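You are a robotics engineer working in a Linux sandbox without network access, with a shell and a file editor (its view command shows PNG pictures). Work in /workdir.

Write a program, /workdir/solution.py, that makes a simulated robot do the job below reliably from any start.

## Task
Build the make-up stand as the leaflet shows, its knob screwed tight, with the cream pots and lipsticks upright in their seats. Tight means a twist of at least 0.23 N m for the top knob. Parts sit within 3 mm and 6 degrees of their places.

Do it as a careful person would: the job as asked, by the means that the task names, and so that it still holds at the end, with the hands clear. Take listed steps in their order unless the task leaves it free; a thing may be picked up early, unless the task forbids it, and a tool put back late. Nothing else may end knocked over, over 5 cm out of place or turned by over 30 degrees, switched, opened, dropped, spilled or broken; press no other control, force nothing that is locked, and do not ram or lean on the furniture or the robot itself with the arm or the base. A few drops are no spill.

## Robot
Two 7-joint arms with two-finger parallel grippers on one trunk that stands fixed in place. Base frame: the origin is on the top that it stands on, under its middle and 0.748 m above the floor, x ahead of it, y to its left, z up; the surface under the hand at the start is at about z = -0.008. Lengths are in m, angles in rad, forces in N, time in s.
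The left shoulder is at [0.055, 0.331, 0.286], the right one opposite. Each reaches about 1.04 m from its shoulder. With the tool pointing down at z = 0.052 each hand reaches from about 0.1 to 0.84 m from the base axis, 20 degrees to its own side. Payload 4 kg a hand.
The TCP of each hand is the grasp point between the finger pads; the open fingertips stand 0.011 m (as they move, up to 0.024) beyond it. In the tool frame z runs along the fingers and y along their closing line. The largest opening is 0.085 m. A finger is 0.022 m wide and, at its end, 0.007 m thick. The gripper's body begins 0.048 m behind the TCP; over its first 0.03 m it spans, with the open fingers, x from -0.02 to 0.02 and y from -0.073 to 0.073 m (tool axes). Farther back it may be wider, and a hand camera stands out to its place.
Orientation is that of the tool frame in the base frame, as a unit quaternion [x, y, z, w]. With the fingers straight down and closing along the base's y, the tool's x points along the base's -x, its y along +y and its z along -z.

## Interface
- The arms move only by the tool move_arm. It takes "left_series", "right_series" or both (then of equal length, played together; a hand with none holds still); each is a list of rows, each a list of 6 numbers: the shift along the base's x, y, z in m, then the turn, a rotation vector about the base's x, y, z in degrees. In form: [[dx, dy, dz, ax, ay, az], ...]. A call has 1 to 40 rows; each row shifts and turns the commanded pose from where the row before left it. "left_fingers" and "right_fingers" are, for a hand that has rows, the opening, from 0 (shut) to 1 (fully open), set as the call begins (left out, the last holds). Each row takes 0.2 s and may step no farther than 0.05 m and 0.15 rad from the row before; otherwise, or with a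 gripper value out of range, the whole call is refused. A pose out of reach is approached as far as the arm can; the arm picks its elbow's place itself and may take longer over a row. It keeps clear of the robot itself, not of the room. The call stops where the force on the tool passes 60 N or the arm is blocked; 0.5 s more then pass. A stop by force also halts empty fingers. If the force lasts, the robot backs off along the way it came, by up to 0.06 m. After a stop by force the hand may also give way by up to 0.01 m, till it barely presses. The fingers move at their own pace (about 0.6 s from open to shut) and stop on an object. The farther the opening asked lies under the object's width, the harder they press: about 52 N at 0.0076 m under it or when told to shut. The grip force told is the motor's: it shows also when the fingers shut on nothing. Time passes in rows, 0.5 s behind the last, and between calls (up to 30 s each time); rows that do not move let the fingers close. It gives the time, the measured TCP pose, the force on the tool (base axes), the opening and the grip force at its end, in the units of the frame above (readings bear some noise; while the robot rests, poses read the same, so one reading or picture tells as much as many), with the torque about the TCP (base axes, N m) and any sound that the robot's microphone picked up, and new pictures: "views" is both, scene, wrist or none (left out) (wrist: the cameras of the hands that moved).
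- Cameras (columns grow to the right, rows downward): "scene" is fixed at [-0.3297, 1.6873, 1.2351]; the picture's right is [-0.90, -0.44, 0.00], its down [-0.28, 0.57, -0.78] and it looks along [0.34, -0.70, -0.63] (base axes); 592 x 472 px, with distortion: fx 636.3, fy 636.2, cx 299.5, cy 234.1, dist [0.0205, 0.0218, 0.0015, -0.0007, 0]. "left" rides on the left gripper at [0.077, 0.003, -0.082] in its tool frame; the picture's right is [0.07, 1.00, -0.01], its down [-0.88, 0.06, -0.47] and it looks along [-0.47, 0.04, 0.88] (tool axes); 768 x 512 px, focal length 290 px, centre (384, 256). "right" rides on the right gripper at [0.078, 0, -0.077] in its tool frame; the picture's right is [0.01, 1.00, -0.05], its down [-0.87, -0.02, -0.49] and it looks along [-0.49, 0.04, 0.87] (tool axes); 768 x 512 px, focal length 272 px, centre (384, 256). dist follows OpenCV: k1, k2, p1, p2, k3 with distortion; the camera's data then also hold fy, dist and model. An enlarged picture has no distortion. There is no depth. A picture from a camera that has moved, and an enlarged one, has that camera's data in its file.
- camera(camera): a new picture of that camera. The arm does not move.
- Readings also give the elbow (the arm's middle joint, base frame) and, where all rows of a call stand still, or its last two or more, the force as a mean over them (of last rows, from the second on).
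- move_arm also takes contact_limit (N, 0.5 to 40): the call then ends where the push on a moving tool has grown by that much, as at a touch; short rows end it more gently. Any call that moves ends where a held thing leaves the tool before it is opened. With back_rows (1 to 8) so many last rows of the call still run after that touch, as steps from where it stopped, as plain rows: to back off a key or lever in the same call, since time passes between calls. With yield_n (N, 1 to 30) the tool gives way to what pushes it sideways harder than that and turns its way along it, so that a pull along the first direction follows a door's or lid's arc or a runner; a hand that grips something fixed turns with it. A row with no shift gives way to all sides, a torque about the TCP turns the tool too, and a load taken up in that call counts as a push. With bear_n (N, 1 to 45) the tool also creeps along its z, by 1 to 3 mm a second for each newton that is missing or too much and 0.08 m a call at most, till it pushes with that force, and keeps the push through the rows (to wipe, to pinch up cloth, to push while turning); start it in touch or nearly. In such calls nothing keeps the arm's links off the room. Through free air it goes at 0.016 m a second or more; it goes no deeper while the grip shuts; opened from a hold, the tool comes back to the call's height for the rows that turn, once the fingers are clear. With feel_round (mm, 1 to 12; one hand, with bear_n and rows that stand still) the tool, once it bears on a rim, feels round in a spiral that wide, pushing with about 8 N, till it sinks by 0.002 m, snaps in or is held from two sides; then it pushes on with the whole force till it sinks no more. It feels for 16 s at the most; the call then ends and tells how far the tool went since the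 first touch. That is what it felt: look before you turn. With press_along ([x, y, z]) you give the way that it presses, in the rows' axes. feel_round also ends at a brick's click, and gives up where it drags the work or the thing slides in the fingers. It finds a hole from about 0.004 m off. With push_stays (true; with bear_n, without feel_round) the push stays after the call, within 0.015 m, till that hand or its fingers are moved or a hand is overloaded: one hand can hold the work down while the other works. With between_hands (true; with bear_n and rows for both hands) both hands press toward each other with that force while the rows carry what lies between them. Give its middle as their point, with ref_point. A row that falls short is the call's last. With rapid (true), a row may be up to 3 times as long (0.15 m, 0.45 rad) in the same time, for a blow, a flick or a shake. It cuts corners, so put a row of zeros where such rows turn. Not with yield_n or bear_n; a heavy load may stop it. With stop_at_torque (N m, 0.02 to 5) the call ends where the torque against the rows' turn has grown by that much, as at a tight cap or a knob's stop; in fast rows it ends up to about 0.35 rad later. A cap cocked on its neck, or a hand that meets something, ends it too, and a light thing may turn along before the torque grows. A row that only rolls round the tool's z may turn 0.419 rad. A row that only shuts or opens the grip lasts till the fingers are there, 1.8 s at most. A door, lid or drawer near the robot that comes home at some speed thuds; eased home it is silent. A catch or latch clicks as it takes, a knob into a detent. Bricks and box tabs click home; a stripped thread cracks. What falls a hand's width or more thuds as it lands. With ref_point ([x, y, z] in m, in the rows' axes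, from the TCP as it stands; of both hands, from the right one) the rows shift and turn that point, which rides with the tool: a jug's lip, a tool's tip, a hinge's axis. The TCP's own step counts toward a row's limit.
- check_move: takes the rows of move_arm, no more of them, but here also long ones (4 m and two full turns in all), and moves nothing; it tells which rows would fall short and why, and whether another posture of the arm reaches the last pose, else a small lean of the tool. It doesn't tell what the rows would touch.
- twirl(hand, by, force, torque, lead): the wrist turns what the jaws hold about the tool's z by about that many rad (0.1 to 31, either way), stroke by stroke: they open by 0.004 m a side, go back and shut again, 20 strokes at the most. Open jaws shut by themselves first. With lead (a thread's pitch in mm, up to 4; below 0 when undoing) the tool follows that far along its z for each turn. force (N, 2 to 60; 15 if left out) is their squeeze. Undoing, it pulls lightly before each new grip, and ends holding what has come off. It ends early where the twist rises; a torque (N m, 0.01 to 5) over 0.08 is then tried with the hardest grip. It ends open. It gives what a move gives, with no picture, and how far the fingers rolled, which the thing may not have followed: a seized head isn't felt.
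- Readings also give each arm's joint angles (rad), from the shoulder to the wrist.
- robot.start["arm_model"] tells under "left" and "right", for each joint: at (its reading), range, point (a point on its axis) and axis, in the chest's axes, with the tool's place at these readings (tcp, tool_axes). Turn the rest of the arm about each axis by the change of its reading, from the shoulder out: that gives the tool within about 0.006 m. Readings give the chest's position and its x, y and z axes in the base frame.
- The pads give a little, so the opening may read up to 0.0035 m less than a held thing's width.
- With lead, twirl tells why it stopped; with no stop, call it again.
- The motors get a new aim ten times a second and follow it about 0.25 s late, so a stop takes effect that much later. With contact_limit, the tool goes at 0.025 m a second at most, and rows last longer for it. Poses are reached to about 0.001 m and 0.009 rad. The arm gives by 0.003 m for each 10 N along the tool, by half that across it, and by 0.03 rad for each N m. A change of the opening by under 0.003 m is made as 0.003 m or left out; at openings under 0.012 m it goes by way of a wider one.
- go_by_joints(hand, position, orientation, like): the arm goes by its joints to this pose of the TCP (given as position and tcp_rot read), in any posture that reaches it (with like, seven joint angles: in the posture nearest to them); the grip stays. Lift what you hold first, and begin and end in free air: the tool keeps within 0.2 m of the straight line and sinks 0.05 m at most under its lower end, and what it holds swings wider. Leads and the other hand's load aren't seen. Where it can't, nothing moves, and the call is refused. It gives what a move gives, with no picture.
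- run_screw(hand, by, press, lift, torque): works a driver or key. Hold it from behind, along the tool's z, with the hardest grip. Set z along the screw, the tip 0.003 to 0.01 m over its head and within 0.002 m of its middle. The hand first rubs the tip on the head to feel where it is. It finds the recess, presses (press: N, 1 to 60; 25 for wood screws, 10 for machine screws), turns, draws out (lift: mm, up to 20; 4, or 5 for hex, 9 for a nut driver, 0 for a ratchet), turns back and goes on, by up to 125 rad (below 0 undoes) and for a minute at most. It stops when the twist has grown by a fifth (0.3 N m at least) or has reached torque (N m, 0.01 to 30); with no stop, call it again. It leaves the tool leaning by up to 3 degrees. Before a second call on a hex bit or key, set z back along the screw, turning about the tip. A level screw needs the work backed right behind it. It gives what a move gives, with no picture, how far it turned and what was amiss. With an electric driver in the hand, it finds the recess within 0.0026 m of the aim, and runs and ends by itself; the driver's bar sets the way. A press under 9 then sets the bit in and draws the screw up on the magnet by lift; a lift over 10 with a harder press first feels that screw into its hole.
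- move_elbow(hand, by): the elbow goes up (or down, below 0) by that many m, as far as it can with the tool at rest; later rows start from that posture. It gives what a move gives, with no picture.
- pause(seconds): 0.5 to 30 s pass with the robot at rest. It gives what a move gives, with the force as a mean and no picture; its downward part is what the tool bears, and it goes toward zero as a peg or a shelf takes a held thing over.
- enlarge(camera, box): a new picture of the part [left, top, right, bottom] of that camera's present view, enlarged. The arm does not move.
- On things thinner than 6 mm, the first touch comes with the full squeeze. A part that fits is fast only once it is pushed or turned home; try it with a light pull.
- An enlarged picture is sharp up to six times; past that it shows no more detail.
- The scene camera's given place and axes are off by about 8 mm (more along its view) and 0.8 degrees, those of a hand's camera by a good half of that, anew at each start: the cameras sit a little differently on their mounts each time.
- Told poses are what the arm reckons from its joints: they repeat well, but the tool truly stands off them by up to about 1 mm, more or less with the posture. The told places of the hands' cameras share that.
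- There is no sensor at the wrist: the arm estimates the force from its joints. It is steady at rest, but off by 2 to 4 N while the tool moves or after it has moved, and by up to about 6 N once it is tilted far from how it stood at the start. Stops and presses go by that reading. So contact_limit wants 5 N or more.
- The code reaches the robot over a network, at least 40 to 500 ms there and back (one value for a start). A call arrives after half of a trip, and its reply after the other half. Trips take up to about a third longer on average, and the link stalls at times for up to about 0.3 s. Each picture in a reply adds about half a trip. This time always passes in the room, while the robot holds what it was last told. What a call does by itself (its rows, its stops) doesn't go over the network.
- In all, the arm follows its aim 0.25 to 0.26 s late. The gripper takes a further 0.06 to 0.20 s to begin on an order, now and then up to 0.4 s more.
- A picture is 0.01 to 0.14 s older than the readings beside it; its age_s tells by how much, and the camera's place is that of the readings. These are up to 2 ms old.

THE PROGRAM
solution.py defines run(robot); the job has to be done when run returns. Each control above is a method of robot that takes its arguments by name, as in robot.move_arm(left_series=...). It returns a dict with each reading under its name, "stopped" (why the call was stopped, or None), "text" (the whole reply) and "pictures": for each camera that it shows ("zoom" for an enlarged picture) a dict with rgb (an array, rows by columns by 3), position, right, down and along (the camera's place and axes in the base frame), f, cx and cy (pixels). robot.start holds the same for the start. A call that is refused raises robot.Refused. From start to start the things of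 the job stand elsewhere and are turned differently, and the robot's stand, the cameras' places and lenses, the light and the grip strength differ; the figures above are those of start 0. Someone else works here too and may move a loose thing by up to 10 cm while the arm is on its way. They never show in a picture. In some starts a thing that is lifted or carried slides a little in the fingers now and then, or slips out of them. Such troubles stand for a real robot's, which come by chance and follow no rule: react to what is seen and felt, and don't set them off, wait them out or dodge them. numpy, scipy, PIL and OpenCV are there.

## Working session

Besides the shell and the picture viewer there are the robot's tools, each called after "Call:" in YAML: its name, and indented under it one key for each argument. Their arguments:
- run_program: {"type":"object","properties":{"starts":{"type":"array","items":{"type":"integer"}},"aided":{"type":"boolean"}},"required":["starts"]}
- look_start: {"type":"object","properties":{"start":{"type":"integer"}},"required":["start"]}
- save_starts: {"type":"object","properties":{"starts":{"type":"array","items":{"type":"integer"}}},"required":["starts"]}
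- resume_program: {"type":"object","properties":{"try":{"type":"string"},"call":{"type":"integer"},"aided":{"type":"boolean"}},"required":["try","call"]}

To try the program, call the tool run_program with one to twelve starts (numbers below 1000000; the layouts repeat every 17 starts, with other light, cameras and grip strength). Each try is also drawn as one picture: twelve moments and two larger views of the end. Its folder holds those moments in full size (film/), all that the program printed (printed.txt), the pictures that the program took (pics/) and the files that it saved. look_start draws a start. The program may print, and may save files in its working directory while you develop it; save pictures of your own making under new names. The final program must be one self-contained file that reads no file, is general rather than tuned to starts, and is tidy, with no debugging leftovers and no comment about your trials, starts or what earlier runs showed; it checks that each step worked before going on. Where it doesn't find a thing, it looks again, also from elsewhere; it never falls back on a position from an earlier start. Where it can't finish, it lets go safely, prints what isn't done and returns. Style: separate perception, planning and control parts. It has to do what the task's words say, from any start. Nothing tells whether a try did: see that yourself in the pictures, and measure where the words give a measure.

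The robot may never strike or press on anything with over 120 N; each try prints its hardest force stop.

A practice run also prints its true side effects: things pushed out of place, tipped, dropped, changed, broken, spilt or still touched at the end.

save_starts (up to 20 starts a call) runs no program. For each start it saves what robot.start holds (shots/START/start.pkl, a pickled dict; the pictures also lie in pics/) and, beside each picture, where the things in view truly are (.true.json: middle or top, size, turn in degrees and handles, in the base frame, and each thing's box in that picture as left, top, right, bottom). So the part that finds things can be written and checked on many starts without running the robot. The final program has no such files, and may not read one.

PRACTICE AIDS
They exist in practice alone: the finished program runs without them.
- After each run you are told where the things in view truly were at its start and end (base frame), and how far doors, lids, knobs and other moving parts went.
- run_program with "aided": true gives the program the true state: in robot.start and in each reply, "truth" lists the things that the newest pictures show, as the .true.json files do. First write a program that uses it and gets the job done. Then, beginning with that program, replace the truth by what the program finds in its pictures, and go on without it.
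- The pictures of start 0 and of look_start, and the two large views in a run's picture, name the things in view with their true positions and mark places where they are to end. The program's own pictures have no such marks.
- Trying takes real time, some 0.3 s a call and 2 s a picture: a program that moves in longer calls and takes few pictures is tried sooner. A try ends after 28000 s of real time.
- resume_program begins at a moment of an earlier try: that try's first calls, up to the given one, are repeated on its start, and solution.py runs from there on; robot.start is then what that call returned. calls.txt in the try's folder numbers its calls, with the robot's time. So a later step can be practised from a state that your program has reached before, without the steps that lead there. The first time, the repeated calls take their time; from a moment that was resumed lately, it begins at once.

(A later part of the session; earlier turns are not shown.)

```bash
cd /workdir && cat src/dd_close.py src/e_scene.py src/f_kin.py src/g_space.py
```

```text
# =====================================================================================
# Perception: parts from close by
# =====================================================================================

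def presence(thing, view, others):
    """The share of a thing's unhidden spots that show its colour, or 1 if too few are in sight to tell."""
    patch = thing.shape.patch
    points = apply(thing.pose, np.vstack([patch.mean(0) + share * (patch[::len(patch) // 30 + 1] - patch.mean(0)) for share in (0.4, 0.8)]))
    seen = in_sight(points, view, others)
    mask = cv2.dilate(view.masks[thing.shape.colour], np.ones((5, 5), np.uint8))
    return sample(mask, view.project(points[seen])).mean() if seen.mean() > 0.3 else 1.0


def bears_out(fit, thing, view, others, least):
    """Whether a fit shows that the thing is there: by most of its edges, or by a least share of them and its colour."""
    return fit.quality > 0.8 or (fit.quality > least and presence(thing.at(fit.pose), view, others) > 0.3)


def is_gone(thing, view, others):
    """Whether a view shows that a thing is not where it was."""
    small = thing.shape.radius < 0.06
    if small and presence(thing, view, others) > 0.15:
        return False
    fit = Fit(thing, [view], loose_doubt(thing, 0.003), others, 4 * MM, spacing=2 * fine_spacing(thing))
    return fit.quality < 0.6 if small else fit.count > 120 and fit.quality < 0.4


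def refound(thing, views, others, first):
    """A loose thing as close views show it, or None if it is not there. Later views only shift it on its level."""
    turns = [0] if not thing.shape.symmetry else range(-42, 43, 3) if first and thing.kind in ("foot", "sleeve") else (-3, 0, 3)
    doubt = loose_doubt(thing, 0.003) if first else [0.002, 0.002, 0.0002, 0.002, 0.002, 0.05]
    starts = [thing]
    if first and "divider" in thing.kind:
        starts += [thing.at(raised(thing.pose, up * MM) @ pose(axes=rot_x(roll * DEG))) for up in (0, 6, -6) for roll in (-5, 5)]
        starts += [thing.at(thing.pose @ thing.shape.flip)] * thing.tipped
    fit = best_of(Fit(slide(turned(start, turns), views[-1], others, 6 * MM), views, doubt, others, spacing=fine_spacing(thing))
                  for start in starts)
    shot("find", views[-1], thing, fit, others)  #dev
    return thing.at(fit.pose) if bears_out(fit, thing, views[-1], others, 0.5 if thing.shape.symmetry else 0.35) else None


def fine_spacing(thing):
    return 1.5 * MM if thing.shape.radius > 0.06 else 0.8 * MM


def grip_axes(tool):
    """Axes of which the second is the fingers' closing line and the third points upward."""
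    level = unit(np.cross(tool[:3, 1], UP))
    return np.c_[level, tool[:3, 1], np.cross(level, tool[:3, 1])]


def steady_in_grip(thing, view, others, tool):
    """The fit of a thing that sits between the fingers about as it is thought to."""
    fit = Fit(thing, [view], [0.0007, 0.0007, 0.0002, 0.01, 0.008, 0.01], others, 2 * MM, grip_axes(tool), spacing=fine_spacing(thing))
    shot("held", view, thing, fit, others)  #dev
    return fit


def slid_in_grip(thing, view, others, tool):
    """The fit of a thing that may have slid and swung between the fingers."""
    axes = grip_axes(tool)
    swung = [thing.at(tool @ pose(axes=rot_y(angle * DEG)) @ inverse(tool) @ thing.pose) for angle in range(-20, 21, 4)]
    fit = Fit(slide(swung, view, others, 0.012, axes[:, ::2]), [view], [0.003, 0.0003, 0.003, 0.004, 0.1, 0.004], others, 2 * MM,
              axes, spacing=fine_spacing(thing))
    shot("slid", view, thing, fit, others)  #dev
    return fit


def as_left(thing, views, others):
    """A thing that has just been let go as close views show it, or None if it is not there."""
    for start in (thing, slide([thing.at(raised(thing.pose, up * MM)) for up in range(0, 25, 4)], views[0], others, 6 * MM)):
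        fit = Fit(start, views, [0.001] * 3 + [0.03] * 3, others, 2.5 * MM, spacing=fine_spacing(thing))
        shot("left", views[0], thing, fit, others)  #dev
        if bears_out(fit, thing, views[0], others, 0.6 if thing.shape.symmetry else 0.45):
            return thing.at(fit.pose)
    return None


# =====================================================================================
# Perception: what is known of the work place
# =====================================================================================

class Place:
    """Where a part belongs, in the foot's frame, and on which part.

    entry is how far above that it meets the stand first; proud is how far above that it rests until screwed down.
    """

    def __init__(self, kind, frame, carrier=None, entry=0.0, proud=0.0):
        self.kind, self.frame, self.carrier, self.entry, self.proud = kind, frame, carrier, entry, proud


def leaflet_steps(shapes, u):
    """The places that each step of the leaflet fills."""
    foot = Place("foot", pose())

    def on_post(kind, height, proud=0.0):
        return Place(kind, pose(UP * height * u), foot, (STUD_TOP - height) * u, proud * u)

    def on_tier(kind, tier, frames, entry):
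        return [Place(kind, tier.frame @ frame, tier, (entry - TIER_FLOOR) * u) for frame in frames]

    large, small = on_post("large tier", FOOT_TOP), on_post("small tier", FOOT_TOP + HUB_TOP + SLEEVE_TOP)
    return [[foot], [large],
            on_tier("long divider", large, shapes["large tier"].slots, HUB_TOP),
            on_tier("pot", large, shapes["large tier"].seats, 11.5),
            [on_post("sleeve", FOOT_TOP + HUB_TOP)], [small],
            on_tier("short divider", small, shapes["small tier"].slots, HUB_TOP),
            [on_post("knob", FOOT_TOP + 2 * HUB_TOP + SLEEVE_TOP, proud=7.0)],
            on_tier("lipstick", small, shapes["small tier"].seats, 19.5)]


class Scene:
    """The room, the loose parts, and the stand with the places on it that are filled."""

    def __init__(self, room, scale):
        self.room, self.unit, self.shapes = room, scale * MM, kit_shapes(scale)
        self.steps = leaflet_steps(self.shapes, self.unit)
        self.places = [place for step in self.steps for place in step]
        self.knob_place = next(place for place in self.places if place.proud)
        self.loose, self.racks, self.filled, self.last_seen = [], [], [], []
        self.post = Place("post", pose(), entry=STUD_TOP * self.unit)
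        self.stand, self.post_yaw, self.stand_sure = pose(), 0.0, False

    def part_at(self, place):
        return Thing(place.kind, self.shapes[place.kind], self.stand @ place.frame)

    def goal(self, place):
        return raised(self.part_at(place).pose, place.proud)

    def sits_well(self, thing, place):
        return any((gap(thing.pose, goal) < [3 * MM, 6 * DEG]).all() for goal in self.goal(place) @ like_turns(thing.shape.symmetry or 180))

    def open_places(self):
        """What is still to be filled of the first step that is not done."""
        return next(filter(None, ([place for place in step if place not in self.filled] for step in self.steps)), [])

    def built(self, but=None):
        return [self.part_at(place) for place in self.filled if place is not but]

    def things(self):
        return self.loose + self.racks + self.built()

    def near(self, thing):
        """The other things that may hide some of a thing."""
        return [other for other in self.things() if other is not thing and
                norm(other.middle - thing.middle) < other.shape.bound + thing.shape.bound + 0.1]

    def stock(self, kind):
        return [thing for thing in self.loose if thing.kind == kind]

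    def missing(self, loads):
        """How many parts of each kind are neither built in, nor held, nor known to be somewhere."""
        return Counter(place.kind for place in self.places if place not in self.filled) - \
            Counter(thing.kind for thing in self.loose + loads)

    def take_in(self, thing):
        """Adds a part. The rack under a divider is of the table's colour, so it is assumed rather than seen."""
        for place in self.open_places() if self.filled else []:
            if place.kind == thing.kind and self.sits_well(thing, place):
                return self.filled.append(place)
        self.loose.append(thing)
        self.room.explain(thing.corners)
        if "divider" in thing.kind and not thing.tipped and not self.filled:
            self.racks.append(Thing("rack", self.shapes["rack"], upright(*thing.middle[:2], self.room.level, yaw_of(thing.pose))))
            self.room.explain(self.racks[-1].corners)

    def lose(self, things):
        self.loose = [thing for thing in self.loose if thing not in things]
        self.last_seen += things

    def settled(self, thing):
        """The thing resting squarely on the table, if it seems to. A divider does so only on its face."""
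        axes = thing.pose[:3, :3]
        if norm(axes[2] - axes[2].round()) > 10 * DEG or ("divider" in thing.kind and abs(axes[2, 1]) < 0.5):
            return thing
        axes = rot(np.cross(axes @ axes[2].round(), UP)) @ axes
        resting = thing.at(pose((*thing.middle[:2], self.room.level)) @ thing.shape.resting(axes))
        return resting if thing.middle[2] < resting.middle[2] + 5 * MM else thing

    def anchors(self, place):
        """The built parts that tell where a place is: its tier, or else the topmost disc and the post."""
        if place.carrier.kind != "foot":
            return [place.carrier]
        return [[other for other in self.filled if other.kind in DISC_RADII][-1]] + [self.post] * (self.knob_place not in self.filled)

    def telling_corners(self, anchor):
        """The corners of as much of a built part as needs to be seen."""
        corners = self.part_at(anchor).corners
        return corners[corners[:, 2] > self.stand[2, 3] + 0.1] if anchor is self.post else corners

    def sight_stand(self, anchor, place, view, turns=None):
        """Moves the stand to where a view shows a built part, most exactly at a place. Tells whether it shows it.

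        turns are angles by which it may have turned. The post shows its turn only from straight above.
        """
        part, turnable = self.part_at(anchor), "tier" in anchor.kind or (anchor is self.post and turns)
        others = self.built(but=self.places[0] if anchor is self.post else anchor) + self.loose
        doubt, reach = [0.003, 0.003, 0.001, 0.004, 0.004], 6 * MM
        if anchor is self.post:
            part, doubt, reach = part.at(upright(*part.pose[:3, 3], self.post_yaw)), [0.001, 0.001, 0.0001, 0.0005, 0.0005], 3 * MM
        start = slide(turned(part, (turns or (-3, 0, 3)) if turnable else [0]), view, others, reach)
        fit = Fit(start, [view], [*doubt, 0.05 if turnable else 0.0005], others, reach / 2, spacing=fine_spacing(part))
        shot("stand", view, part, fit, others)  #dev
        if fit.quality > 0.55:
            frame, point = fit.pose @ inverse(anchor.frame), place.frame[:3, 3] + UP * place.entry
            self.stand = upright(*apply(frame, point), yaw_of(frame)) @ pose(-point)
            self.post_yaw = yaw_of(frame) if anchor is self.post else self.post_yaw
        self.stand_sure = fit.quality > 0.55 or (anchor is self.post and not turns)
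        return self.stand_sure

    def supposing(self, **changes):
        other = copy.copy(self)
        vars(other).update(changes)
        return other


# =====================================================================================
# Planning: kinematics
# =====================================================================================

class Kinematics:
    """Forward and inverse kinematics of one arm, for many postures at once."""

    def __init__(self, model, chest):
        self.at = np.array(model["at"])
        self.limits = np.array(model["range"])
        self.points = apply(chest, model["point"])
        self.axes = unit(np.array(model["axis"]) @ chest[:3, :3].T)
        self.tool = chest @ pose(model["tcp"], rot(rotvec(np.array(model["tool_axes"]).T)))
        tool, points, axes = (value[0] for value in self.forward(np.zeros((1, 7))))
        self.signs = np.sign(axes[:, 1] + axes[:, 2])
        self.shoulder = np.r_[points[0, :2], points[1, 2]]
        self.upper, self.lower, self.hand = np.diff([points[1, 2], points[3, 2], points[5, 2], tool[2, 3]])
        self.tool_at_zero = tool[:3, :3]

    def forward(self, joints):
        """Tool poses, and each joint's place and axis."""
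        count = len(joints)
        frame = np.tile(np.eye(4), (count, 1, 1))
        points, axes = np.zeros((2, count, 7, 3))
        for i in range(7):
            points[:, i] = frame[:, :3, :3] @ self.points[i] + frame[:, :3, 3]
            axes[:, i] = frame[:, :3, :3] @ self.axes[i]
            step = np.tile(np.eye(4), (count, 1, 1))
            step[:, :3, :3] = rot(np.outer(joints[:, i] - self.at[i], self.axes[i]))
            step[:, :3, 3] = self.points[i] - step[:, :3, :3] @ self.points[i]
            frame = frame @ step
        return frame @ self.tool, points, axes

    def follow(self, joints, targets, rounds=4):
        """The postures nearest to the given ones that reach the targets, and whether they do."""
        joints = np.array(joints, float)
        for remaining in range(rounds, -1, -1):
            tool, points, axes = self.forward(joints)
            error = np.c_[targets[:, :3, 3] - tool[:, :3, 3],
                          rotvec(targets[:, :3, :3] @ tool[:, :3, :3].transpose(0, 2, 1))]
            if not remaining:
                return joints, norm(error) < 2e-3
            columns = np.concatenate([np.cross(axes, tool[:, None, :3, 3] - points), axes], axis=2)
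            gram = columns.transpose(0, 2, 1) @ columns + 1e-5 * np.eye(6)
            joints += np.clip((columns @ np.linalg.solve(gram, error[..., None]))[..., 0], -0.5, 0.5)

    def solve(self, targets, swivel):
        """Postures for the targets with the elbow swung sideways from its highest place by swivel."""
        reach = targets[:, :3, 3] - self.hand * targets[:, :3, 2] - self.shoulder
        length = np.clip(norm(reach), 0.15, self.upper + self.lower - 0.005)
        along = unit(reach)
        side = unit(np.cross(UP, along))
        out = np.cross(along, side) * math.cos(swivel) + side * math.sin(swivel)
        ahead = (length ** 2 + self.upper ** 2 - self.lower ** 2) / (2 * length)
        elbow = along * ahead[:, None] + out * np.sqrt(np.maximum(self.upper ** 2 - ahead ** 2, 0))[:, None]
        hinge = unit(np.cross(elbow, along))
        upper, lower = unit(elbow), unit(along * length[:, None] - elbow)
        forearm = np.stack([np.cross(hinge, lower), hinge, lower], axis=2)
        shoulder = self._ball_joint(np.stack([np.cross(hinge, upper), hinge, upper], axis=2), 2)
        wrist = self._ball_joint(forearm.transpose(0, 2, 1) @ targets[:, :3, :3] @ self.tool_at_zero.T, 0)
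        bend = np.arccos(np.clip((upper * lower).sum(1), -1, 1))
        joints, reached = self.follow(np.c_[shoulder, bend, wrist] * self.signs, targets)
        return wrap(joints), reached

    @staticmethod
    def _ball_joint(axes, small):
        """Turns about z, y and z that give the axes, the one at index small within a quarter turn."""
        angles = np.c_[np.arctan2(axes[:, 1, 2], axes[:, 0, 2]), np.arccos(np.clip(axes[:, 2, 2], -1, 1)),
                       np.arctan2(axes[:, 2, 1], -axes[:, 2, 0])]
        other = wrap(angles * [1, -1, 1] + [math.pi, 0, math.pi])
        return np.where(np.abs(angles[:, [small]]) > math.pi / 2, other, angles)

    def margins(self, joints):
        """How far each joint is from the end of its range."""
        return np.minimum(joints - self.limits[:, 0], self.limits[:, 1] - joints)


# =====================================================================================
# Planning: free room, postures and routes
# =====================================================================================

# The robot's camera mast, as rods of (one end, the other, radius).
MAST = [((0, 0, 0), (0, 0, 0.03), 0.053), ((-0.1, 0, 0.08), (0.045, 0, 0.08), 0.033), ((0, 0, 0.09), (-0.27, 0, 1.09), 0.028)]


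class Space:
    """The room left free by what stands on the table, known or not, and by rods that stand for the robot.

    It is kept as maps of the greatest height within several distances of each spot.
    """

    STEP, UNIT = Room.STEP / 2, 0.1 * MM
    RINGS = np.array([0, 1, 2, 3, 4, 6, 8, 10, 13, 16, 20, 25, 31, 38, 46])

    def __init__(self, room, things, rods=()):
        self.level, self.rods = room.level, list(rods)
        self.maps = self._room_maps(room, room.changes).copy()
        for thing in things:
            low, patch = self._thing_maps(thing.shape, thing.pose.tobytes())
            window = self.maps[low[0]:, low[1]:][:len(patch), :patch.shape[1]]
            np.maximum(window, patch[:len(window), :window.shape[1]], out=window)

    @classmethod
    def _spread(cls, heights):
        maps = [np.int16(heights / cls.UNIT)]
        for inner, ring in zip(cls.RINGS, cls.RINGS[1:]):
            source, more = (maps[0], ring) if ring <= 4 else (maps[-1], ring - inner)
            maps.append(cv2.dilate(source, np.uint8(np.hypot(*np.mgrid[-more:more + 1, -more:more + 1]) <= more + 0.3)))
        return cv2.merge(maps)

    @classmethod
    @functools.lru_cache(1)
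    def _room_maps(cls, room, _changes):
        return cls._spread((room.heights() + np.float32(room.level)).repeat(2, 0).repeat(2, 1))

    @classmethod
    @functools.lru_cache(100)
    def _thing_maps(cls, shape, pose_bytes):
        """The first cell of a window round a thing, and the maps within it."""
        frame = np.frombuffer(pose_bytes).reshape(4, 4)
        cells = (apply(frame, shape.corners)[:, :2] - Room.CORNER) / cls.STEP
        low = np.maximum(cells.min(0).astype(int) - cls.RINGS[-1], 0)
        heights = np.full(np.ptp(cells, axis=0).astype(int) + 2 * cls.RINGS[-1] + 2, -1.0)
        for solid in shape.solids:
            corners = apply(frame, solid.corners)
            covered = np.argwhere(fill(np.zeros(heights.shape, np.uint8), (corners[:, :2] - Room.CORNER) / cls.STEP - low, 1))
            if tilt_of(frame) < 3 * DEG:
                spots = np.c_[(covered + low) * cls.STEP + Room.CORNER, np.full(len(covered), corners[:, 2].mean())]
                covered = covered[solid.distance(apply(inverse(frame), spots)) < 0]
            np.maximum.at(heights, tuple(covered.T), corners[:, 2].max())
        return low, cls._spread(heights)

    def with_rods(self, rods):
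        space = copy.copy(self)
        space.rods = self.rods + list(rods)
        return space

    def tops(self, points):
        """The greatest height within each of the rings round the points."""
        cells = np.clip(((points[..., :2] - Room.CORNER) / self.STEP).round(), 0, np.array(self.maps.shape[:2]) - 1).astype(int)
        return self.maps[cells[..., 0], cells[..., 1]] * np.float32(self.UNIT)

    def top_within(self, points, distance):
        return self.tops(points)[..., min(np.searchsorted(self.RINGS * self.STEP, distance), len(self.RINGS) - 1)]

    def clearance(self, centres, radii):
        """The least gap that each set of balls leaves."""
        above = np.maximum(np.float32(centres[..., 2:]) - self.tops(centres), 0)
        gaps = np.sqrt((above ** 2 + np.float32(np.r_[0, self.RINGS[:-1] + 0.5] * self.STEP) ** 2).min(-1))
        for start, end, radius in self.rods:
            along, away = np.subtract(end, start), centres - start
            share = np.clip(away @ along / (along @ along), 0, 1)
            gaps = np.minimum(gaps, norm(away - share[..., None] * along) - radius)
        return (gaps - radii).min(-1)

    def hand_clearance(self, tools, balls):
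        return self.clearance(balls[:, :3] @ tools[:, :3, :3].transpose(0, 2, 1) + tools[:, None, :3, 3], balls[:, 3])


def crowding(gaps, least, ample):
    """A cost that grows from nothing at an ample gap to one at the least, and is endless below that."""
    return np.where(gaps < least, np.inf, np.clip((ample - gaps) / (ample - least), 0, 1) ** 2)


class Reach:
    """Where an arm can go in a space with a hand and load that are given as balls."""

    SWIVELS = (0, 0.35, -0.35, 0.7, -0.7)
    LEAST_MARGINS = np.array([0.15, 0.06, 0.15, 0.05, 0.15, 0.06, 0.2])
    RUNG, CEILING = 0.04, 0.5
    ABOVE_POST, ABOVE_PARTS = 0.19, 0.085

    def __init__(self, kinematics, space, balls):
        self.kinematics, self.space, self.balls = kinematics, space, balls

    def _arm_clearance(self, places):
        shoulder, elbow, wrist = self.kinematics.shoulder, places[:, None, 3], places[:, None, 5]
        upper = shoulder + np.linspace(0.5, 1, 5)[:, None] * (elbow - shoulder)
        lower = elbow + np.linspace(0.15, 1, 6)[:, None] * (wrist - elbow)
        return self.space.clearance(np.concatenate([upper, lower], axis=1), 0.068)

    def clearance(self, joints):
        tools, places, _ = self.kinematics.forward(joints)
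        return np.minimum(self._arm_clearance(places), self.space.hand_clearance(tools, self.balls))

    def _strain(self, joints):
        """A cost for being near the joints' limits, a stretched elbow or wrist, or obstacles with the arm."""
        return crowding(self.kinematics.margins(joints), self.LEAST_MARGINS, self.LEAST_MARGINS + 0.25).sum(1) + \
            crowding(joints[:, 3], 0.3, 0.7) + crowding(np.abs(joints[:, 5]), 0.15, 0.4) + \
            crowding(self._arm_clearance(self.kinematics.forward(joints)[1]), 0.012, 0.04)

    def postures(self, targets, rise=0.0, least=MM):
        """The best posture for each tool pose from which the tool can also go up by rise, and its cost."""
        room = 2 * crowding(self.space.hand_clearance(targets, self.balls), least, least + 0.012)
        joints, costs = np.zeros((len(targets), 7)), np.full(len(targets), np.inf)
        for swivel in self.SWIVELS:
            index = np.flatnonzero(room + abs(swivel) < costs)
            if not len(index):
                continue
            low, reached = self.kinematics.solve(targets[index], swivel)
            cost = room[index] + abs(swivel) + np.where(reached, self._strain(low), np.inf)
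            if rise:
                high, reached = self.kinematics.follow(low, raised(targets[index], rise), 5)
                cost += np.where(reached & (np.abs(high - low).max(1) < 1.2), self._strain(high) / 2, np.inf)
            better = cost < costs[index]
            joints[index[better]], costs[index[better]] = low[better], cost[better]
        return joints, costs

    def straight(self, joints, shift, least=MM):
        """The posture after a straight move of the tool, or None if the arm cannot make it."""
        tool, joints = self.kinematics.forward(joints[None])[0], joints[None]
        least = min(least, self.clearance(joints)[0] - MM)
        for share in np.linspace(0, 1, math.ceil(norm(shift) / 0.02) + 1)[1:]:
            joints, reached = self.kinematics.follow(joints, shifted(tool, share * shift), 2)
            if not reached[0] or self.kinematics.margins(joints).min() < 0.02 or joints[0, 3] < 0.2 or \
                    self.clearance(joints)[0] < least:
                return None
        return joints[0]

    def _ladder(self, joints):
        """The posture and those straight above it."""
        rungs = [joints]
        for _ in np.arange(self.kinematics.forward(joints[None])[0][0, 2, 3] + self.RUNG, self.CEILING, self.RUNG):
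            higher = self.straight(rungs[-1], self.RUNG * UP)
            if higher is None:
                break
            rungs.append(higher)
        return rungs

    def _margins(self, joints, least, floor=ABOVE_PARTS):
        """How much clearer and higher the postures are than a swing needs, which stays above what may have been moved."""
        tools = self.kinematics.forward(joints)[0]
        lowest = (tools[:, 2, :3] @ self.balls[:, :3].T + tools[:, 2, 3:] - self.balls[:, 3]).min(1)
        return np.minimum(lowest - self.space.level - floor, self.clearance(joints) - least)

    def _free(self, start, end, *needs):
        """Whether a swing is free. From an end that is short of margin it has to lead to more."""
        path = np.linspace(start, end, 4 * int(np.abs(end - start).max() / 0.2) + 5)
        for part in (path[::4], path):
            margins, places = self._margins(part, *needs), self.kinematics.forward(part)[0][:, :3, 3]
            excused = np.min([margins[i] - MM + 0.2 * norm(places - places[i]) for i in (0, -1)], axis=0)
            if (margins < np.minimum(excused, 0)).any():
                return False
        return True

    def route(self, start, end, rest):
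        """Postures that lead from above start to above end by turning the joints evenly, or None."""
        ups, downs = self._ladder(start), self._ladder(end)
        for needs in ((0.022, self.ABOVE_POST), (0.022, self.ABOVE_PARTS), (0.008, self.ABOVE_PARTS)):
            firsts, lasts = (np.flatnonzero(self._margins(np.array(rungs), *needs) > 0) for rungs in (ups, downs))
            for first, last in sorted(itertools.product(firsts, lasts), key=sum):
                if self._free(ups[first], downs[last], *needs):
                    return [ups[first], downs[last]]
        return self._detour(ups[-1], downs[-1], rest)

    def _detour(self, start, end, rest):
        """A route by way of postures that are scattered round and between its ends and the arm's rest, or None."""
        chance, corners = np.random.default_rng(0), np.array([start, end, rest])
        scattered = np.vstack([(chance.dirichlet([0.5] * 3, (150, 7)) * corners.T).sum(-1),
                               corners.repeat(50, 0) + chance.normal(0, 0.2, (150, 7))])
        scattered = scattered[self._strain(scattered) < np.inf]
        for least in (0.012, 0.004):
            stops = scattered[self._margins(scattered, least) > 0]
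            firsts, lasts = ([home] + [stop for stop in stops[np.argsort(norm(stops - home))[:60:2]] if self._free(home, stop, least)]
                             for home in (start, end))
            ways = [[start, first, last, end] for first, last in itertools.product(firsts, lasts)]
            for way in sorted(ways, key=lambda way: np.abs(np.diff(way, axis=0)).max(1).sum())[:200]:
                if self._free(way[1], way[2], least):
                    return way
        return None


def arm_rods(kinematics, joints):
    """An arm at a posture, as rods."""
    tool, places, _ = (value[0] for value in kinematics.forward(joints[None]))
    palm, camera, tips = apply(tool, [(0, 0, -0.07), (0.07, 0, -0.125), (0, 0, -0.01)])
    return [(kinematics.shoulder, places[3], 0.075), (places[3], places[5], 0.068), (places[5], palm, 0.075),
            (palm, camera, 0.055), (palm, tips, 0.05)]
```

```bash
cd /workdir && cat src/h_plan.py
```

```text
# =====================================================================================
# Planning: grasps, transfers, views and the building site
# =====================================================================================

class Hold:
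    """A way to grip a part: tool poses in its frame, one for each lean, that take the fingers down to a point.

    The point is given for the part at the pose rest. From there the fingers go on by plunge, perhaps to the table.
    """

    def __init__(self, lowest, yaw, width, leans, beyond=8 * MM, cost=0.0, rest=np.eye(4), plunge=0.0):
        leans = np.array(leans) * DEG
        self.width, self.opening, self.plunge = width, max(width + 0.008, 0.016), plunge
        self.costs = cost + leans ** 2
        pads = [pose(lowest + UP * (beyond * math.cos(lean) + 0.011 * abs(math.sin(lean))), tool_axes(yaw, lean)) for lean in leans]
        self.grasps = inverse(rest) @ pads @ pose(UP * (beyond - finger_reach(width)))

    def withdrawn(self, tool, thing, by):
        """A tool that grips a thing, drawn up in the plane of its pads till the fingertips are that far from it."""
        way = unit(UP - tool[:3, 1] * tool[2, 1])
        tips = apply(tool, [(side, 0, finger_reach(self.width)) for side in (-0.011, 0.011)])
        return shifted(tool, way * ((thing.corners @ way).max() - (tips @ way).min() + by))


def holds(thing, u):
    """The ways to grip a part."""
    kind, shape = thing.kind, thing.shape

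    def up_to(lean):
        return range(-lean, lean + 1, 10)

    def by_top(depth, lean, axes=UPRIGHT, **more):
        _, width, height = np.ptp(shape.corners @ axes.T, axis=0)
        return Hold(UP * max(height - depth * u, 4 * MM), 0, width, up_to(lean), rest=shape.resting(axes), **more)

    if kind == "foot":
        return [Hold(UP * (POST_TOP - 25) * u, 0, 2 * shape.solids[1].half[1], up_to(40))]
    if "tier" in kind:
        rim, lowest = shape.radius - TIER_WALL * u / 2, TIER_FLOOR * u + 3.5 * MM
        ways = [Hold(heading(turn * DEG) * rim + UP * lowest, (turn + side) * DEG, TIER_WALL * u, up_to(20), beyond=4 * MM, cost=1)
                for turn in (22.5, 67.5) for side in (-90, 90)]
        by_hub = Hold(UP * (HUB_TOP - 8.3) * u, 0, 2 * HUB_HALF * u, up_to(10), beyond=3 * MM)
        return ways + [by_hub] * (kind == "small tier")
    if "divider" in kind:
        usual = by_top(18 if kind == "long divider" else 16, 40, beyond=6 * MM)
        others = [by_top(16, 50, axes, cost=0.5) for axes in (ON_SIDE, ON_HEAD)] + [by_top(0, 50, ON_FACE, cost=0.5, plunge=3.7 * MM)]
    else:
        usual = by_top({"pot": 24, "knob": 17, "lipstick": 26, "sleeve": 18}[kind], 50, beyond=7 * MM)
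        others = [by_top(30, 50, axes, cost=0.5) for axes in (ON_SIDE, ON_HEAD)]
    return [usual] + others * thing.tipped


def viewing_poses(mount, point, leans, ranges, yaws=range(0, 360, 30)):
    """Tool poses that show a point in the part of the picture that the fingers leave free. Lean 0 looks straight down."""
    aside = 10 * DEG
    sight = np.array([-math.sin(aside), 0, math.cos(aside)])
    return np.array([pose(point, tool_axes(yaw * DEG, lean * DEG - aside)) @ pose(-mount[:3, 3] - distance * sight)
                     for yaw in yaws for lean in leans for distance in ranges])


def resting_poses(shape, axes, spot):
    """The poses in which a part may be put down on a spot with these axes, turned in any way."""
    span = 360 // (shape.symmetry or 8) if axes is UPRIGHT else 360
    return [upright(*spot, yaw * DEG) @ shape.resting(axes) for yaw in range(0, span, 45)]


Option = namedtuple("Option", "cost arm tool joints")
Transfer = namedtuple("Transfer", "cost arm thing hold grasp joints")
NO_TRANSFER = Transfer(np.inf, *[None] * 5)
HOVER = 0.07  # how far above a grip the hand stops to look
LOOKING_WIDTH = 0.014  # an opening at which the fingers hide little
STRADDLING_WIDTH, STRADDLING_WAY = 0.016, 0.035  # the opening at which, and the way by which, they go over a divider


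def by_cost(choices):
    """Those of the choices that are possible, the cheapest first."""
    return sorted((choice for choice in choices if choice.cost < np.inf), key=lambda choice: choice.cost)


def effort(joints, others):
    return 0.3 * np.abs(joints - others).max(-1)


class Planner:
    """Chooses arms, grasps and postures. One arm works at a time while the other rests out of its way."""

    def __init__(self, arms):
        self.arms = arms
        self.trunk = MAST + [(arm.kinematics.shoulder * [1, 1, 0], arm.kinematics.shoulder, 0.062) for arm in arms]

    def space(self, scene, but=None):
        return Space(scene.room, [thing for thing in scene.things() if thing is not but], self.trunk)

    def other(self, arm):
        return self.arms[arm is self.arms[0]]

    def reach(self, arm, space, balls, other_joints=None):
        other = self.other(arm)
        rods = arm_rods(other.kinematics, other.rest if other_joints is None else other_joints)
        return Reach(arm.kinematics, space.with_rods(rods), balls)

    def start_cost(self, arm, joints):
        """What it takes to get an arm to these postures, and the other one out of its way."""
        return effort(joints, arm.joints) + effort(self.other(arm).joints, self.other(arm).rest)

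    def options(self, arm, space, tools, balls, rise=0.0, least=MM):
        """An option for each tool pose, of endless cost if the arm cannot take it."""
        joints, costs = self.reach(arm, space, balls).postures(tools, rise, least)
        return [Option(cost, arm, *rest) for cost, *rest in zip(costs + self.start_cost(arm, joints), tools, joints)]

    def rests(self, arm, space):
        """Options for an arm to wait high up, drawn in and turned outward."""
        shoulder = arm.kinematics.shoulder
        sides = [(side * DEG, yaw * DEG) for side in range(-90, 91, 30) for yaw in (-90, 0, 90)]
        tools = np.array([pose(shoulder + heading(side) * 0.28 + UP * 0.17, tool_axes(side + yaw)) for side, yaw in sides])
        joints, costs = self.reach(arm, space, hand_balls(0.06), self.other(arm).joints).postures(tools, least=0.025)
        costs += [abs(side - math.copysign(1, shoulder[1])) + 0.1 * abs(yaw) for side, yaw in sides]
        return by_cost(Option(cost, arm, *rest) for cost, *rest in zip(costs, tools, joints))

    def looks(self, space, point, leans, ranges, arms):
        """Options to look at a point with an empty hand."""
        return by_cost(option for arm in arms for option in self.options(
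            arm, space, viewing_poses(arm.mount, point, leans, ranges), hand_balls(LOOKING_WIDTH), least=0.025))

    def side_looks(self, scene, holder):
        """Options for the other hand to look at a load along the line in which the fingers close on it."""
        arm, held = self.other(holder), holder.held
        space = self.space(scene).with_rods(arm_rods(holder.kinematics, holder.joints))
        screens, options = scene.near(held) + holder.outlook(holder.pose).screens[:1], []
        for option in self.looks(space, held.middle, (35, 50, 65), (0.25, 0.35, 0.45), [arm]):
            view = arm.outlook(option.tool)
            worth = abs(unit(held.middle - view.eye) @ holder.pose[:3, 1]) * in_sight(held.corners, view, screens).mean()
            options.append(option._replace(cost=option.cost + 6 * crowding(worth, 0.15, 0.9)))
        return by_cost(options)

    def overviews(self, scene, interest, visited, radius):
        """For each spot not yet visited that is within radius of one of interest, the options to look down on it."""
        spots = np.mgrid[0:0.9:0.05, -1:1.05:0.05].reshape(2, -1).T
        apart, away = (np.min([np.full(len(spots), np.inf)] + [norm(spots - point[:2]) for point in points], axis=0)
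                       for points in (visited, interest))
        costs = away + sum(0.3 * norm(spots - point) for point in visited[-1:])
        space, inside = self.space(scene), np.array([cv2.pointPolygonTest(scene.room.border, tuple(spot), True) for spot in spots])
        for index in sorted(np.flatnonzero((apart > 0.13) & (away < radius) & (inside > 0.13)), key=costs.__getitem__):
            arms = [arm for arm in self.arms if norm(spots[index] - arm.kinematics.shoulder[:2]) < 0.75]
            yield self.looks(space, np.r_[spots[index], scene.room.level], [0], [0.53, 0.44], [arm for arm in arms if not arm.load] or arms)

    def grips(self, arm, space, hold, frame, symmetry, rise):
        """Postures and costs for gripping a part at a pose, indexed by the hold's lean and by the part's like turns."""
        tools = frame @ like_turns(symmetry) @ hold.grasps[:, None]
        joints, costs = self.reach(arm, space, hand_balls(hold.opening)).postures(tools.reshape(-1, 4, 4), rise)
        slope = 2 * crowding(1 - np.abs(tools[..., 2, 1]), 0.1, 0.85)
        return joints.reshape(*tools.shape[:2], 7), costs.reshape(tools.shape[:2]) + slope

    def transfers(self, scene, things, goals, rise):
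        """For each of the things, the best transfer to each of the goals."""
        table, placings = [[NO_TRANSFER] * len(goals) for _ in things], {}
        for row, thing in zip(table, things):
            space, symmetry = self.space(scene, but=thing), thing.shape.symmetry
            for arm, hold in itertools.product(self.arms, holds(thing, scene.unit)):
                picks, pick_costs = self.grips(arm, space, hold, thing.pose, symmetry, HOVER)
                pick_costs = pick_costs + hold.costs[:, None] + self.start_cost(arm, picks)
                for column, goal in enumerate(goals if pick_costs.min() < np.inf else []):
                    key = arm, hold.grasps.tobytes(), column
                    if key not in placings:
                        placings[key] = self.grips(arm, space, hold, goal, symmetry, rise)
                    puts, put_costs = placings[key]
                    costs = pick_costs[:, :, None] + put_costs[:, None] + effort(picks[:, :, None], puts[:, None])
                    lean, turn, _ = np.unravel_index(costs.argmin(), costs.shape)
                    if costs.min() < row[column].cost:
                        grasp = like_turns(symmetry)[turn] @ hold.grasps[lean]
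                        row[column] = Transfer(costs.min(), arm, thing, hold, grasp, picks[lean, turn])
        return table

    def pairings(self, scene, places):
        """Loose parts matched to places of one step, as (transfer, place), the cheapest first."""
        things = scene.stock(places[0].kind)
        goals = [scene.goal(place) for place in places]
        table = self.transfers(scene, things, goals, max(places[0].entry + 0.03, HOVER))
        costs = np.reshape([[min(transfer.cost, 99) for transfer in row] for row in table], (len(things), len(places)))
        pairs = [(table[row][column], places[column]) for row, column in zip(*linear_sum_assignment(costs))]
        return sorted((pair for pair in pairs if pair[0].cost < np.inf), key=lambda pair: pair[0].cost)

    def free_spots(self, scene, radius, near):
        """Spots among the kit with bare table to a radius round them, the nearest to a point first."""
        level, space = scene.room.level, self.space(scene)
        spots = np.mgrid[0.16:0.66:0.03, -0.75:0.76:0.03, level:level + 1].reshape(3, -1).T
        ring = [0.6 * radius * heading(turn * 45 * DEG) for turn in range(8)]
        spots = spots[space.top_within(spots[:, None] + ring, 0.35 * radius + 0.03).max(1) < level + 0.004]
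        away = norm(spots - scene.stand[:3, 3]) - radius
        spots = spots[(away > scene.shapes["large tier"].radius + 0.05) & (away < 0.4)]
        awkward = np.min([np.abs(norm((spots - arm.kinematics.shoulder)[:, :2]) - 0.45) for arm in self.arms], axis=0)
        chosen = [near]
        for spot in spots[np.argsort(norm((spots - near)[:, :2]) + 2 * np.maximum(awkward - 0.08, 0))]:
            chosen += [spot] if all(norm(spot - other) > 0.08 for other in chosen) else []
        return chosen[1:13]

    def staging(self, scene, things, places=()):
        """A transfer of one of the things to a free spot, and that goal; or None.

        From there it can be taken to one of the places. Failing that, a tipped thing is set as upright as it can be.
        """
        for thing in things:
            without = scene.supposing(loose=[other for other in scene.loose if other is not thing])
            spots, makeshifts = self.free_spots(scene, thing.shape.radius, thing.middle), []
            for axes in [UPRIGHT] + [ON_SIDE, ON_FACE] * thing.tipped:
                for spot in spots:
                    goals, ends = resting_poses(thing.shape, axes, spot), [scene.goal(place) for place in places]
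                    ends += [] if axes is UPRIGHT else resting_poses(thing.shape, UPRIGHT, spot)
                    moves = [move for move in zip(self.transfers(scene, [thing], goals, HOVER)[0], goals) if move[0].cost < np.inf]
                    onward = self.transfers(without, [thing.at(goal) for _, goal in moves], ends, HOVER)
                    costs = [move[0].cost + min((transfer.cost for transfer in row), default=0) for move, row in zip(moves, onward)]
                    if min(costs, default=np.inf) < np.inf:
                        return moves[np.argmin(costs)]
                    makeshifts += moves * thing.tipped
                if makeshifts:
                    return min(makeshifts, key=lambda move: move[0].cost)
        return None

    def shove(self, scene, thing):
        """Options for shut fingers to come down behind or on a thing, and a shift that slides it into the open; or None."""
        space, core, balls = self.space(scene, but=thing), apply(thing.pose, thing.shape.core), hand_balls(0.0)

        def room(shifts):
            return min((other.distance(core + np.reshape(shifts, (-1, 1, 3))).min() for other in scene.near(thing)), default=1)

        choices = []
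        for turn in np.radians(range(0, 360, 15)):
            shifts = np.linspace(0, 0.06, 7)[:, None] * heading(turn)
            if room(shifts) < min(room(shifts[0]), 0) - MM:
                continue
            behind, aside, below = ((thing.corners - thing.middle) @ rot_z(turn)).min(0)
            gain = self.grippable(scene.supposing(loose=[other for other in scene.loose if other is not thing]),
                                  thing.at(shifted(thing.pose, shifts[5]))) + 20 * min(room(shifts[5]), 0.05)
            for ahead, side in itertools.product((behind - 0.016, -0.6 * behind), (0, 0.6, -0.6)):
                lowest = thing.middle + rot_z(turn) @ [ahead, side * aside, below + 1.5 * MM]
                tools = np.vstack([Hold(lowest, turn + yaw * DEG, 0.0, (-30, 0, 30), beyond=0).grasps for yaw in range(0, 360, 90)])
                tools = tools[np.all([space.hand_clearance(shifted(tools, shift), balls) > 0 for shift in shifts], axis=0)]
                if len(tools) and (ahead < 0 or norm((core - lowest)[:, :2]).min() < 8 * MM):
                    options = by_cost(option._replace(cost=option.cost + norm(option.tool[:2, 2])) for arm in self.arms
                                      for option in self.options(arm, space, tools, balls, HOVER, 0))
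                    choices += [(option.cost + abs(side) - 2 * gain, options, shifts[-1]) for option in options[:1]]
        return min(choices, key=lambda choice: choice[0])[1:] if choices else None

    def screwing(self, scene):
        """Options for one hand to straddle a long divider and for the other to turn the knob, or None."""
        knob = scene.part_at(scene.knob_place)
        hold = holds(knob, scene.unit)[0]
        space, choices = self.space(scene.supposing(filled=[place for place in scene.filled if not place.proud])), []
        for turner in self.arms:
            tools = knob.pose @ like_turns(0) @ hold.grasps[hold.costs.argmin()]
            turning = by_cost(self.options(turner, space, tools, hand_balls(hold.opening), HOVER))
            if not turning or space.hand_clearance(tools, hand_balls(hold.opening)).min() < MM:
                continue
            start = min(turning, key=lambda option: abs(option.joints[6]) + option.cost)
            axis = start.tool[:3, 3] + np.outer([0.05, 0.11, 0.17, 0.3], UP)
            swept = space.with_rods([(axis[0], axis[1], 0.08), (axis[2], axis[3], 0.125)])
            tools = np.array([scene.part_at(place).pose @ pose(np.array([30, 0, 33]) * scene.unit, tool_axes(side, lean * math.cos(side)))
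                              @ pose(-0.017 * UP) for place in scene.filled if place.kind == "long divider"
                              for side in (0, math.pi) for lean in np.radians([40, 50, 60, 70])])
            holder = self.other(turner)
            joints, costs = self.reach(holder, swept, hand_balls(STRADDLING_WIDTH), start.joints).postures(
                tools @ pose(-STRADDLING_WAY * UP), 0.04)
            reached = holder.kinematics.follow(joints, tools)[1]
            choices += [(option.cost + start.cost, option, start) for option in by_cost(
                Option(cost, holder, *rest) for cost, *rest in zip(np.where(reached, costs, np.inf), tools, joints))]
        return min(choices, key=lambda choice: choice[0])[1:] if choices else None

    @staticmethod
    def in_the_way(scene, stand):
        """The loose things that have to go before the stand can be built at a pose."""
        def gap_to(thing):
            return norm((thing.corners - stand[:3, 3])[:, :2]).min()

        radii = {"large tier": scene.shapes["foot"].radius, "foot": -1}
        return [thing for thing in scene.loose + scene.racks if
                gap_to(thing) < radii.get(thing.kind, scene.shapes["large tier"].radius) + 0.012]

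    def extra_moves(self, scene, stand, most):
        """How many moves beyond the leaflet's it takes to build the stand at a pose, if fewer than most."""
        cleared = self.in_the_way(scene, stand)
        extra = len(cleared)
        scene = scene.supposing(stand=stand, filled=scene.steps[0],
                                loose=[thing for thing in scene.loose if thing not in cleared and thing.kind != "foot"])
        for places in scene.steps[1:]:
            kind, served = places[0].kind, [place for _, place in self.pairings(scene, places)]
            extra += (len(scene.stock(kind)) - len(served)) * (3 if "divider" in kind else 1.2)
            scene = scene.supposing(filled=scene.filled + places, loose=[thing for thing in scene.loose if thing.kind != kind])
            if extra >= most or not all(self.grippable(scene, scene.part_at(place)) for place in places if place not in served) or \
                    (places[0].proud and not self.screwing(scene)):
                note("site fails at", kind, extra, len(served))  #dev
                return np.inf
        return extra

    def grippable(self, scene, thing):
        space = self.space(scene, but=thing)
        return any(self.grips(arm, space, hold, thing.pose, thing.shape.symmetry, HOVER)[1].min() < np.inf
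                   for arm in self.arms for hold in holds(thing, scene.unit))

    def hindrances(self, scene, things):
        """The loose parts next to those of the things that cannot be gripped for such parts, the nearest first."""
        hemmed_in = [thing for thing in things if not self.grippable(scene, thing) and self.grippable(scene.supposing(loose=[]), thing)]
        return [other for thing in hemmed_in for other in sorted(scene.near(thing), key=lambda other: other.distance(thing.corners).min())
                if other in scene.loose]

    def site(self, scene, foot):
        """The pose at which to build the stand: where the foot is, unless another saves work."""
        def clutter(stand):
            return sum(1 if thing.shape.radius < 0.025 else 99 for thing in self.in_the_way(scene, stand))

        best = foot.pose
        least = self.extra_moves(scene, best, 20) if clutter(best) < 20 else np.inf
        if least <= 1:
            return best
        level = scene.room.level
        spots = np.mgrid[0.24:0.55:0.02, -0.5:0.51:0.02, level:level + 1].reshape(3, -1).T
        spots = spots[self.space(scene.supposing(loose=[], racks=[])).top_within(spots, 0.09) < level + 0.004]
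        strain = np.max([np.abs(norm((spots - arm.kinematics.shoulder)[:, :2]) - 0.46) for arm in self.arms], axis=0)
        ranks = np.array([clutter(pose(spot)) for spot in spots]) + 10 * strain + norm(spots - foot.pose[:3, 3])
        tried = []
        for spot in spots[[index for index in np.argsort(ranks) if ranks[index] < 20]]:
            if len(tried) >= 10 or any(norm(spot - other) < 0.05 for other in tried) or clutter(pose(spot)) + 1 >= least:
                continue
            tried.append(spot)
            cleared = self.in_the_way(scene, pose(spot))
            bare = scene.supposing(loose=[thing for thing in scene.loose if thing not in cleared])
            for stand in (upright(*spot, yaw * DEG) for yaw in (0, 45)):
                if clutter(stand) + 1 < least and self.transfers(bare, [foot], [stand], HOVER)[0][0].cost < np.inf:
                    extra = 1 + self.extra_moves(scene, stand, min(least - 1, 20))
                    note("site", spot, yaw_of(stand), extra)  #dev
                    best, least = (stand, extra) if extra < least else (best, least)
        return best
```

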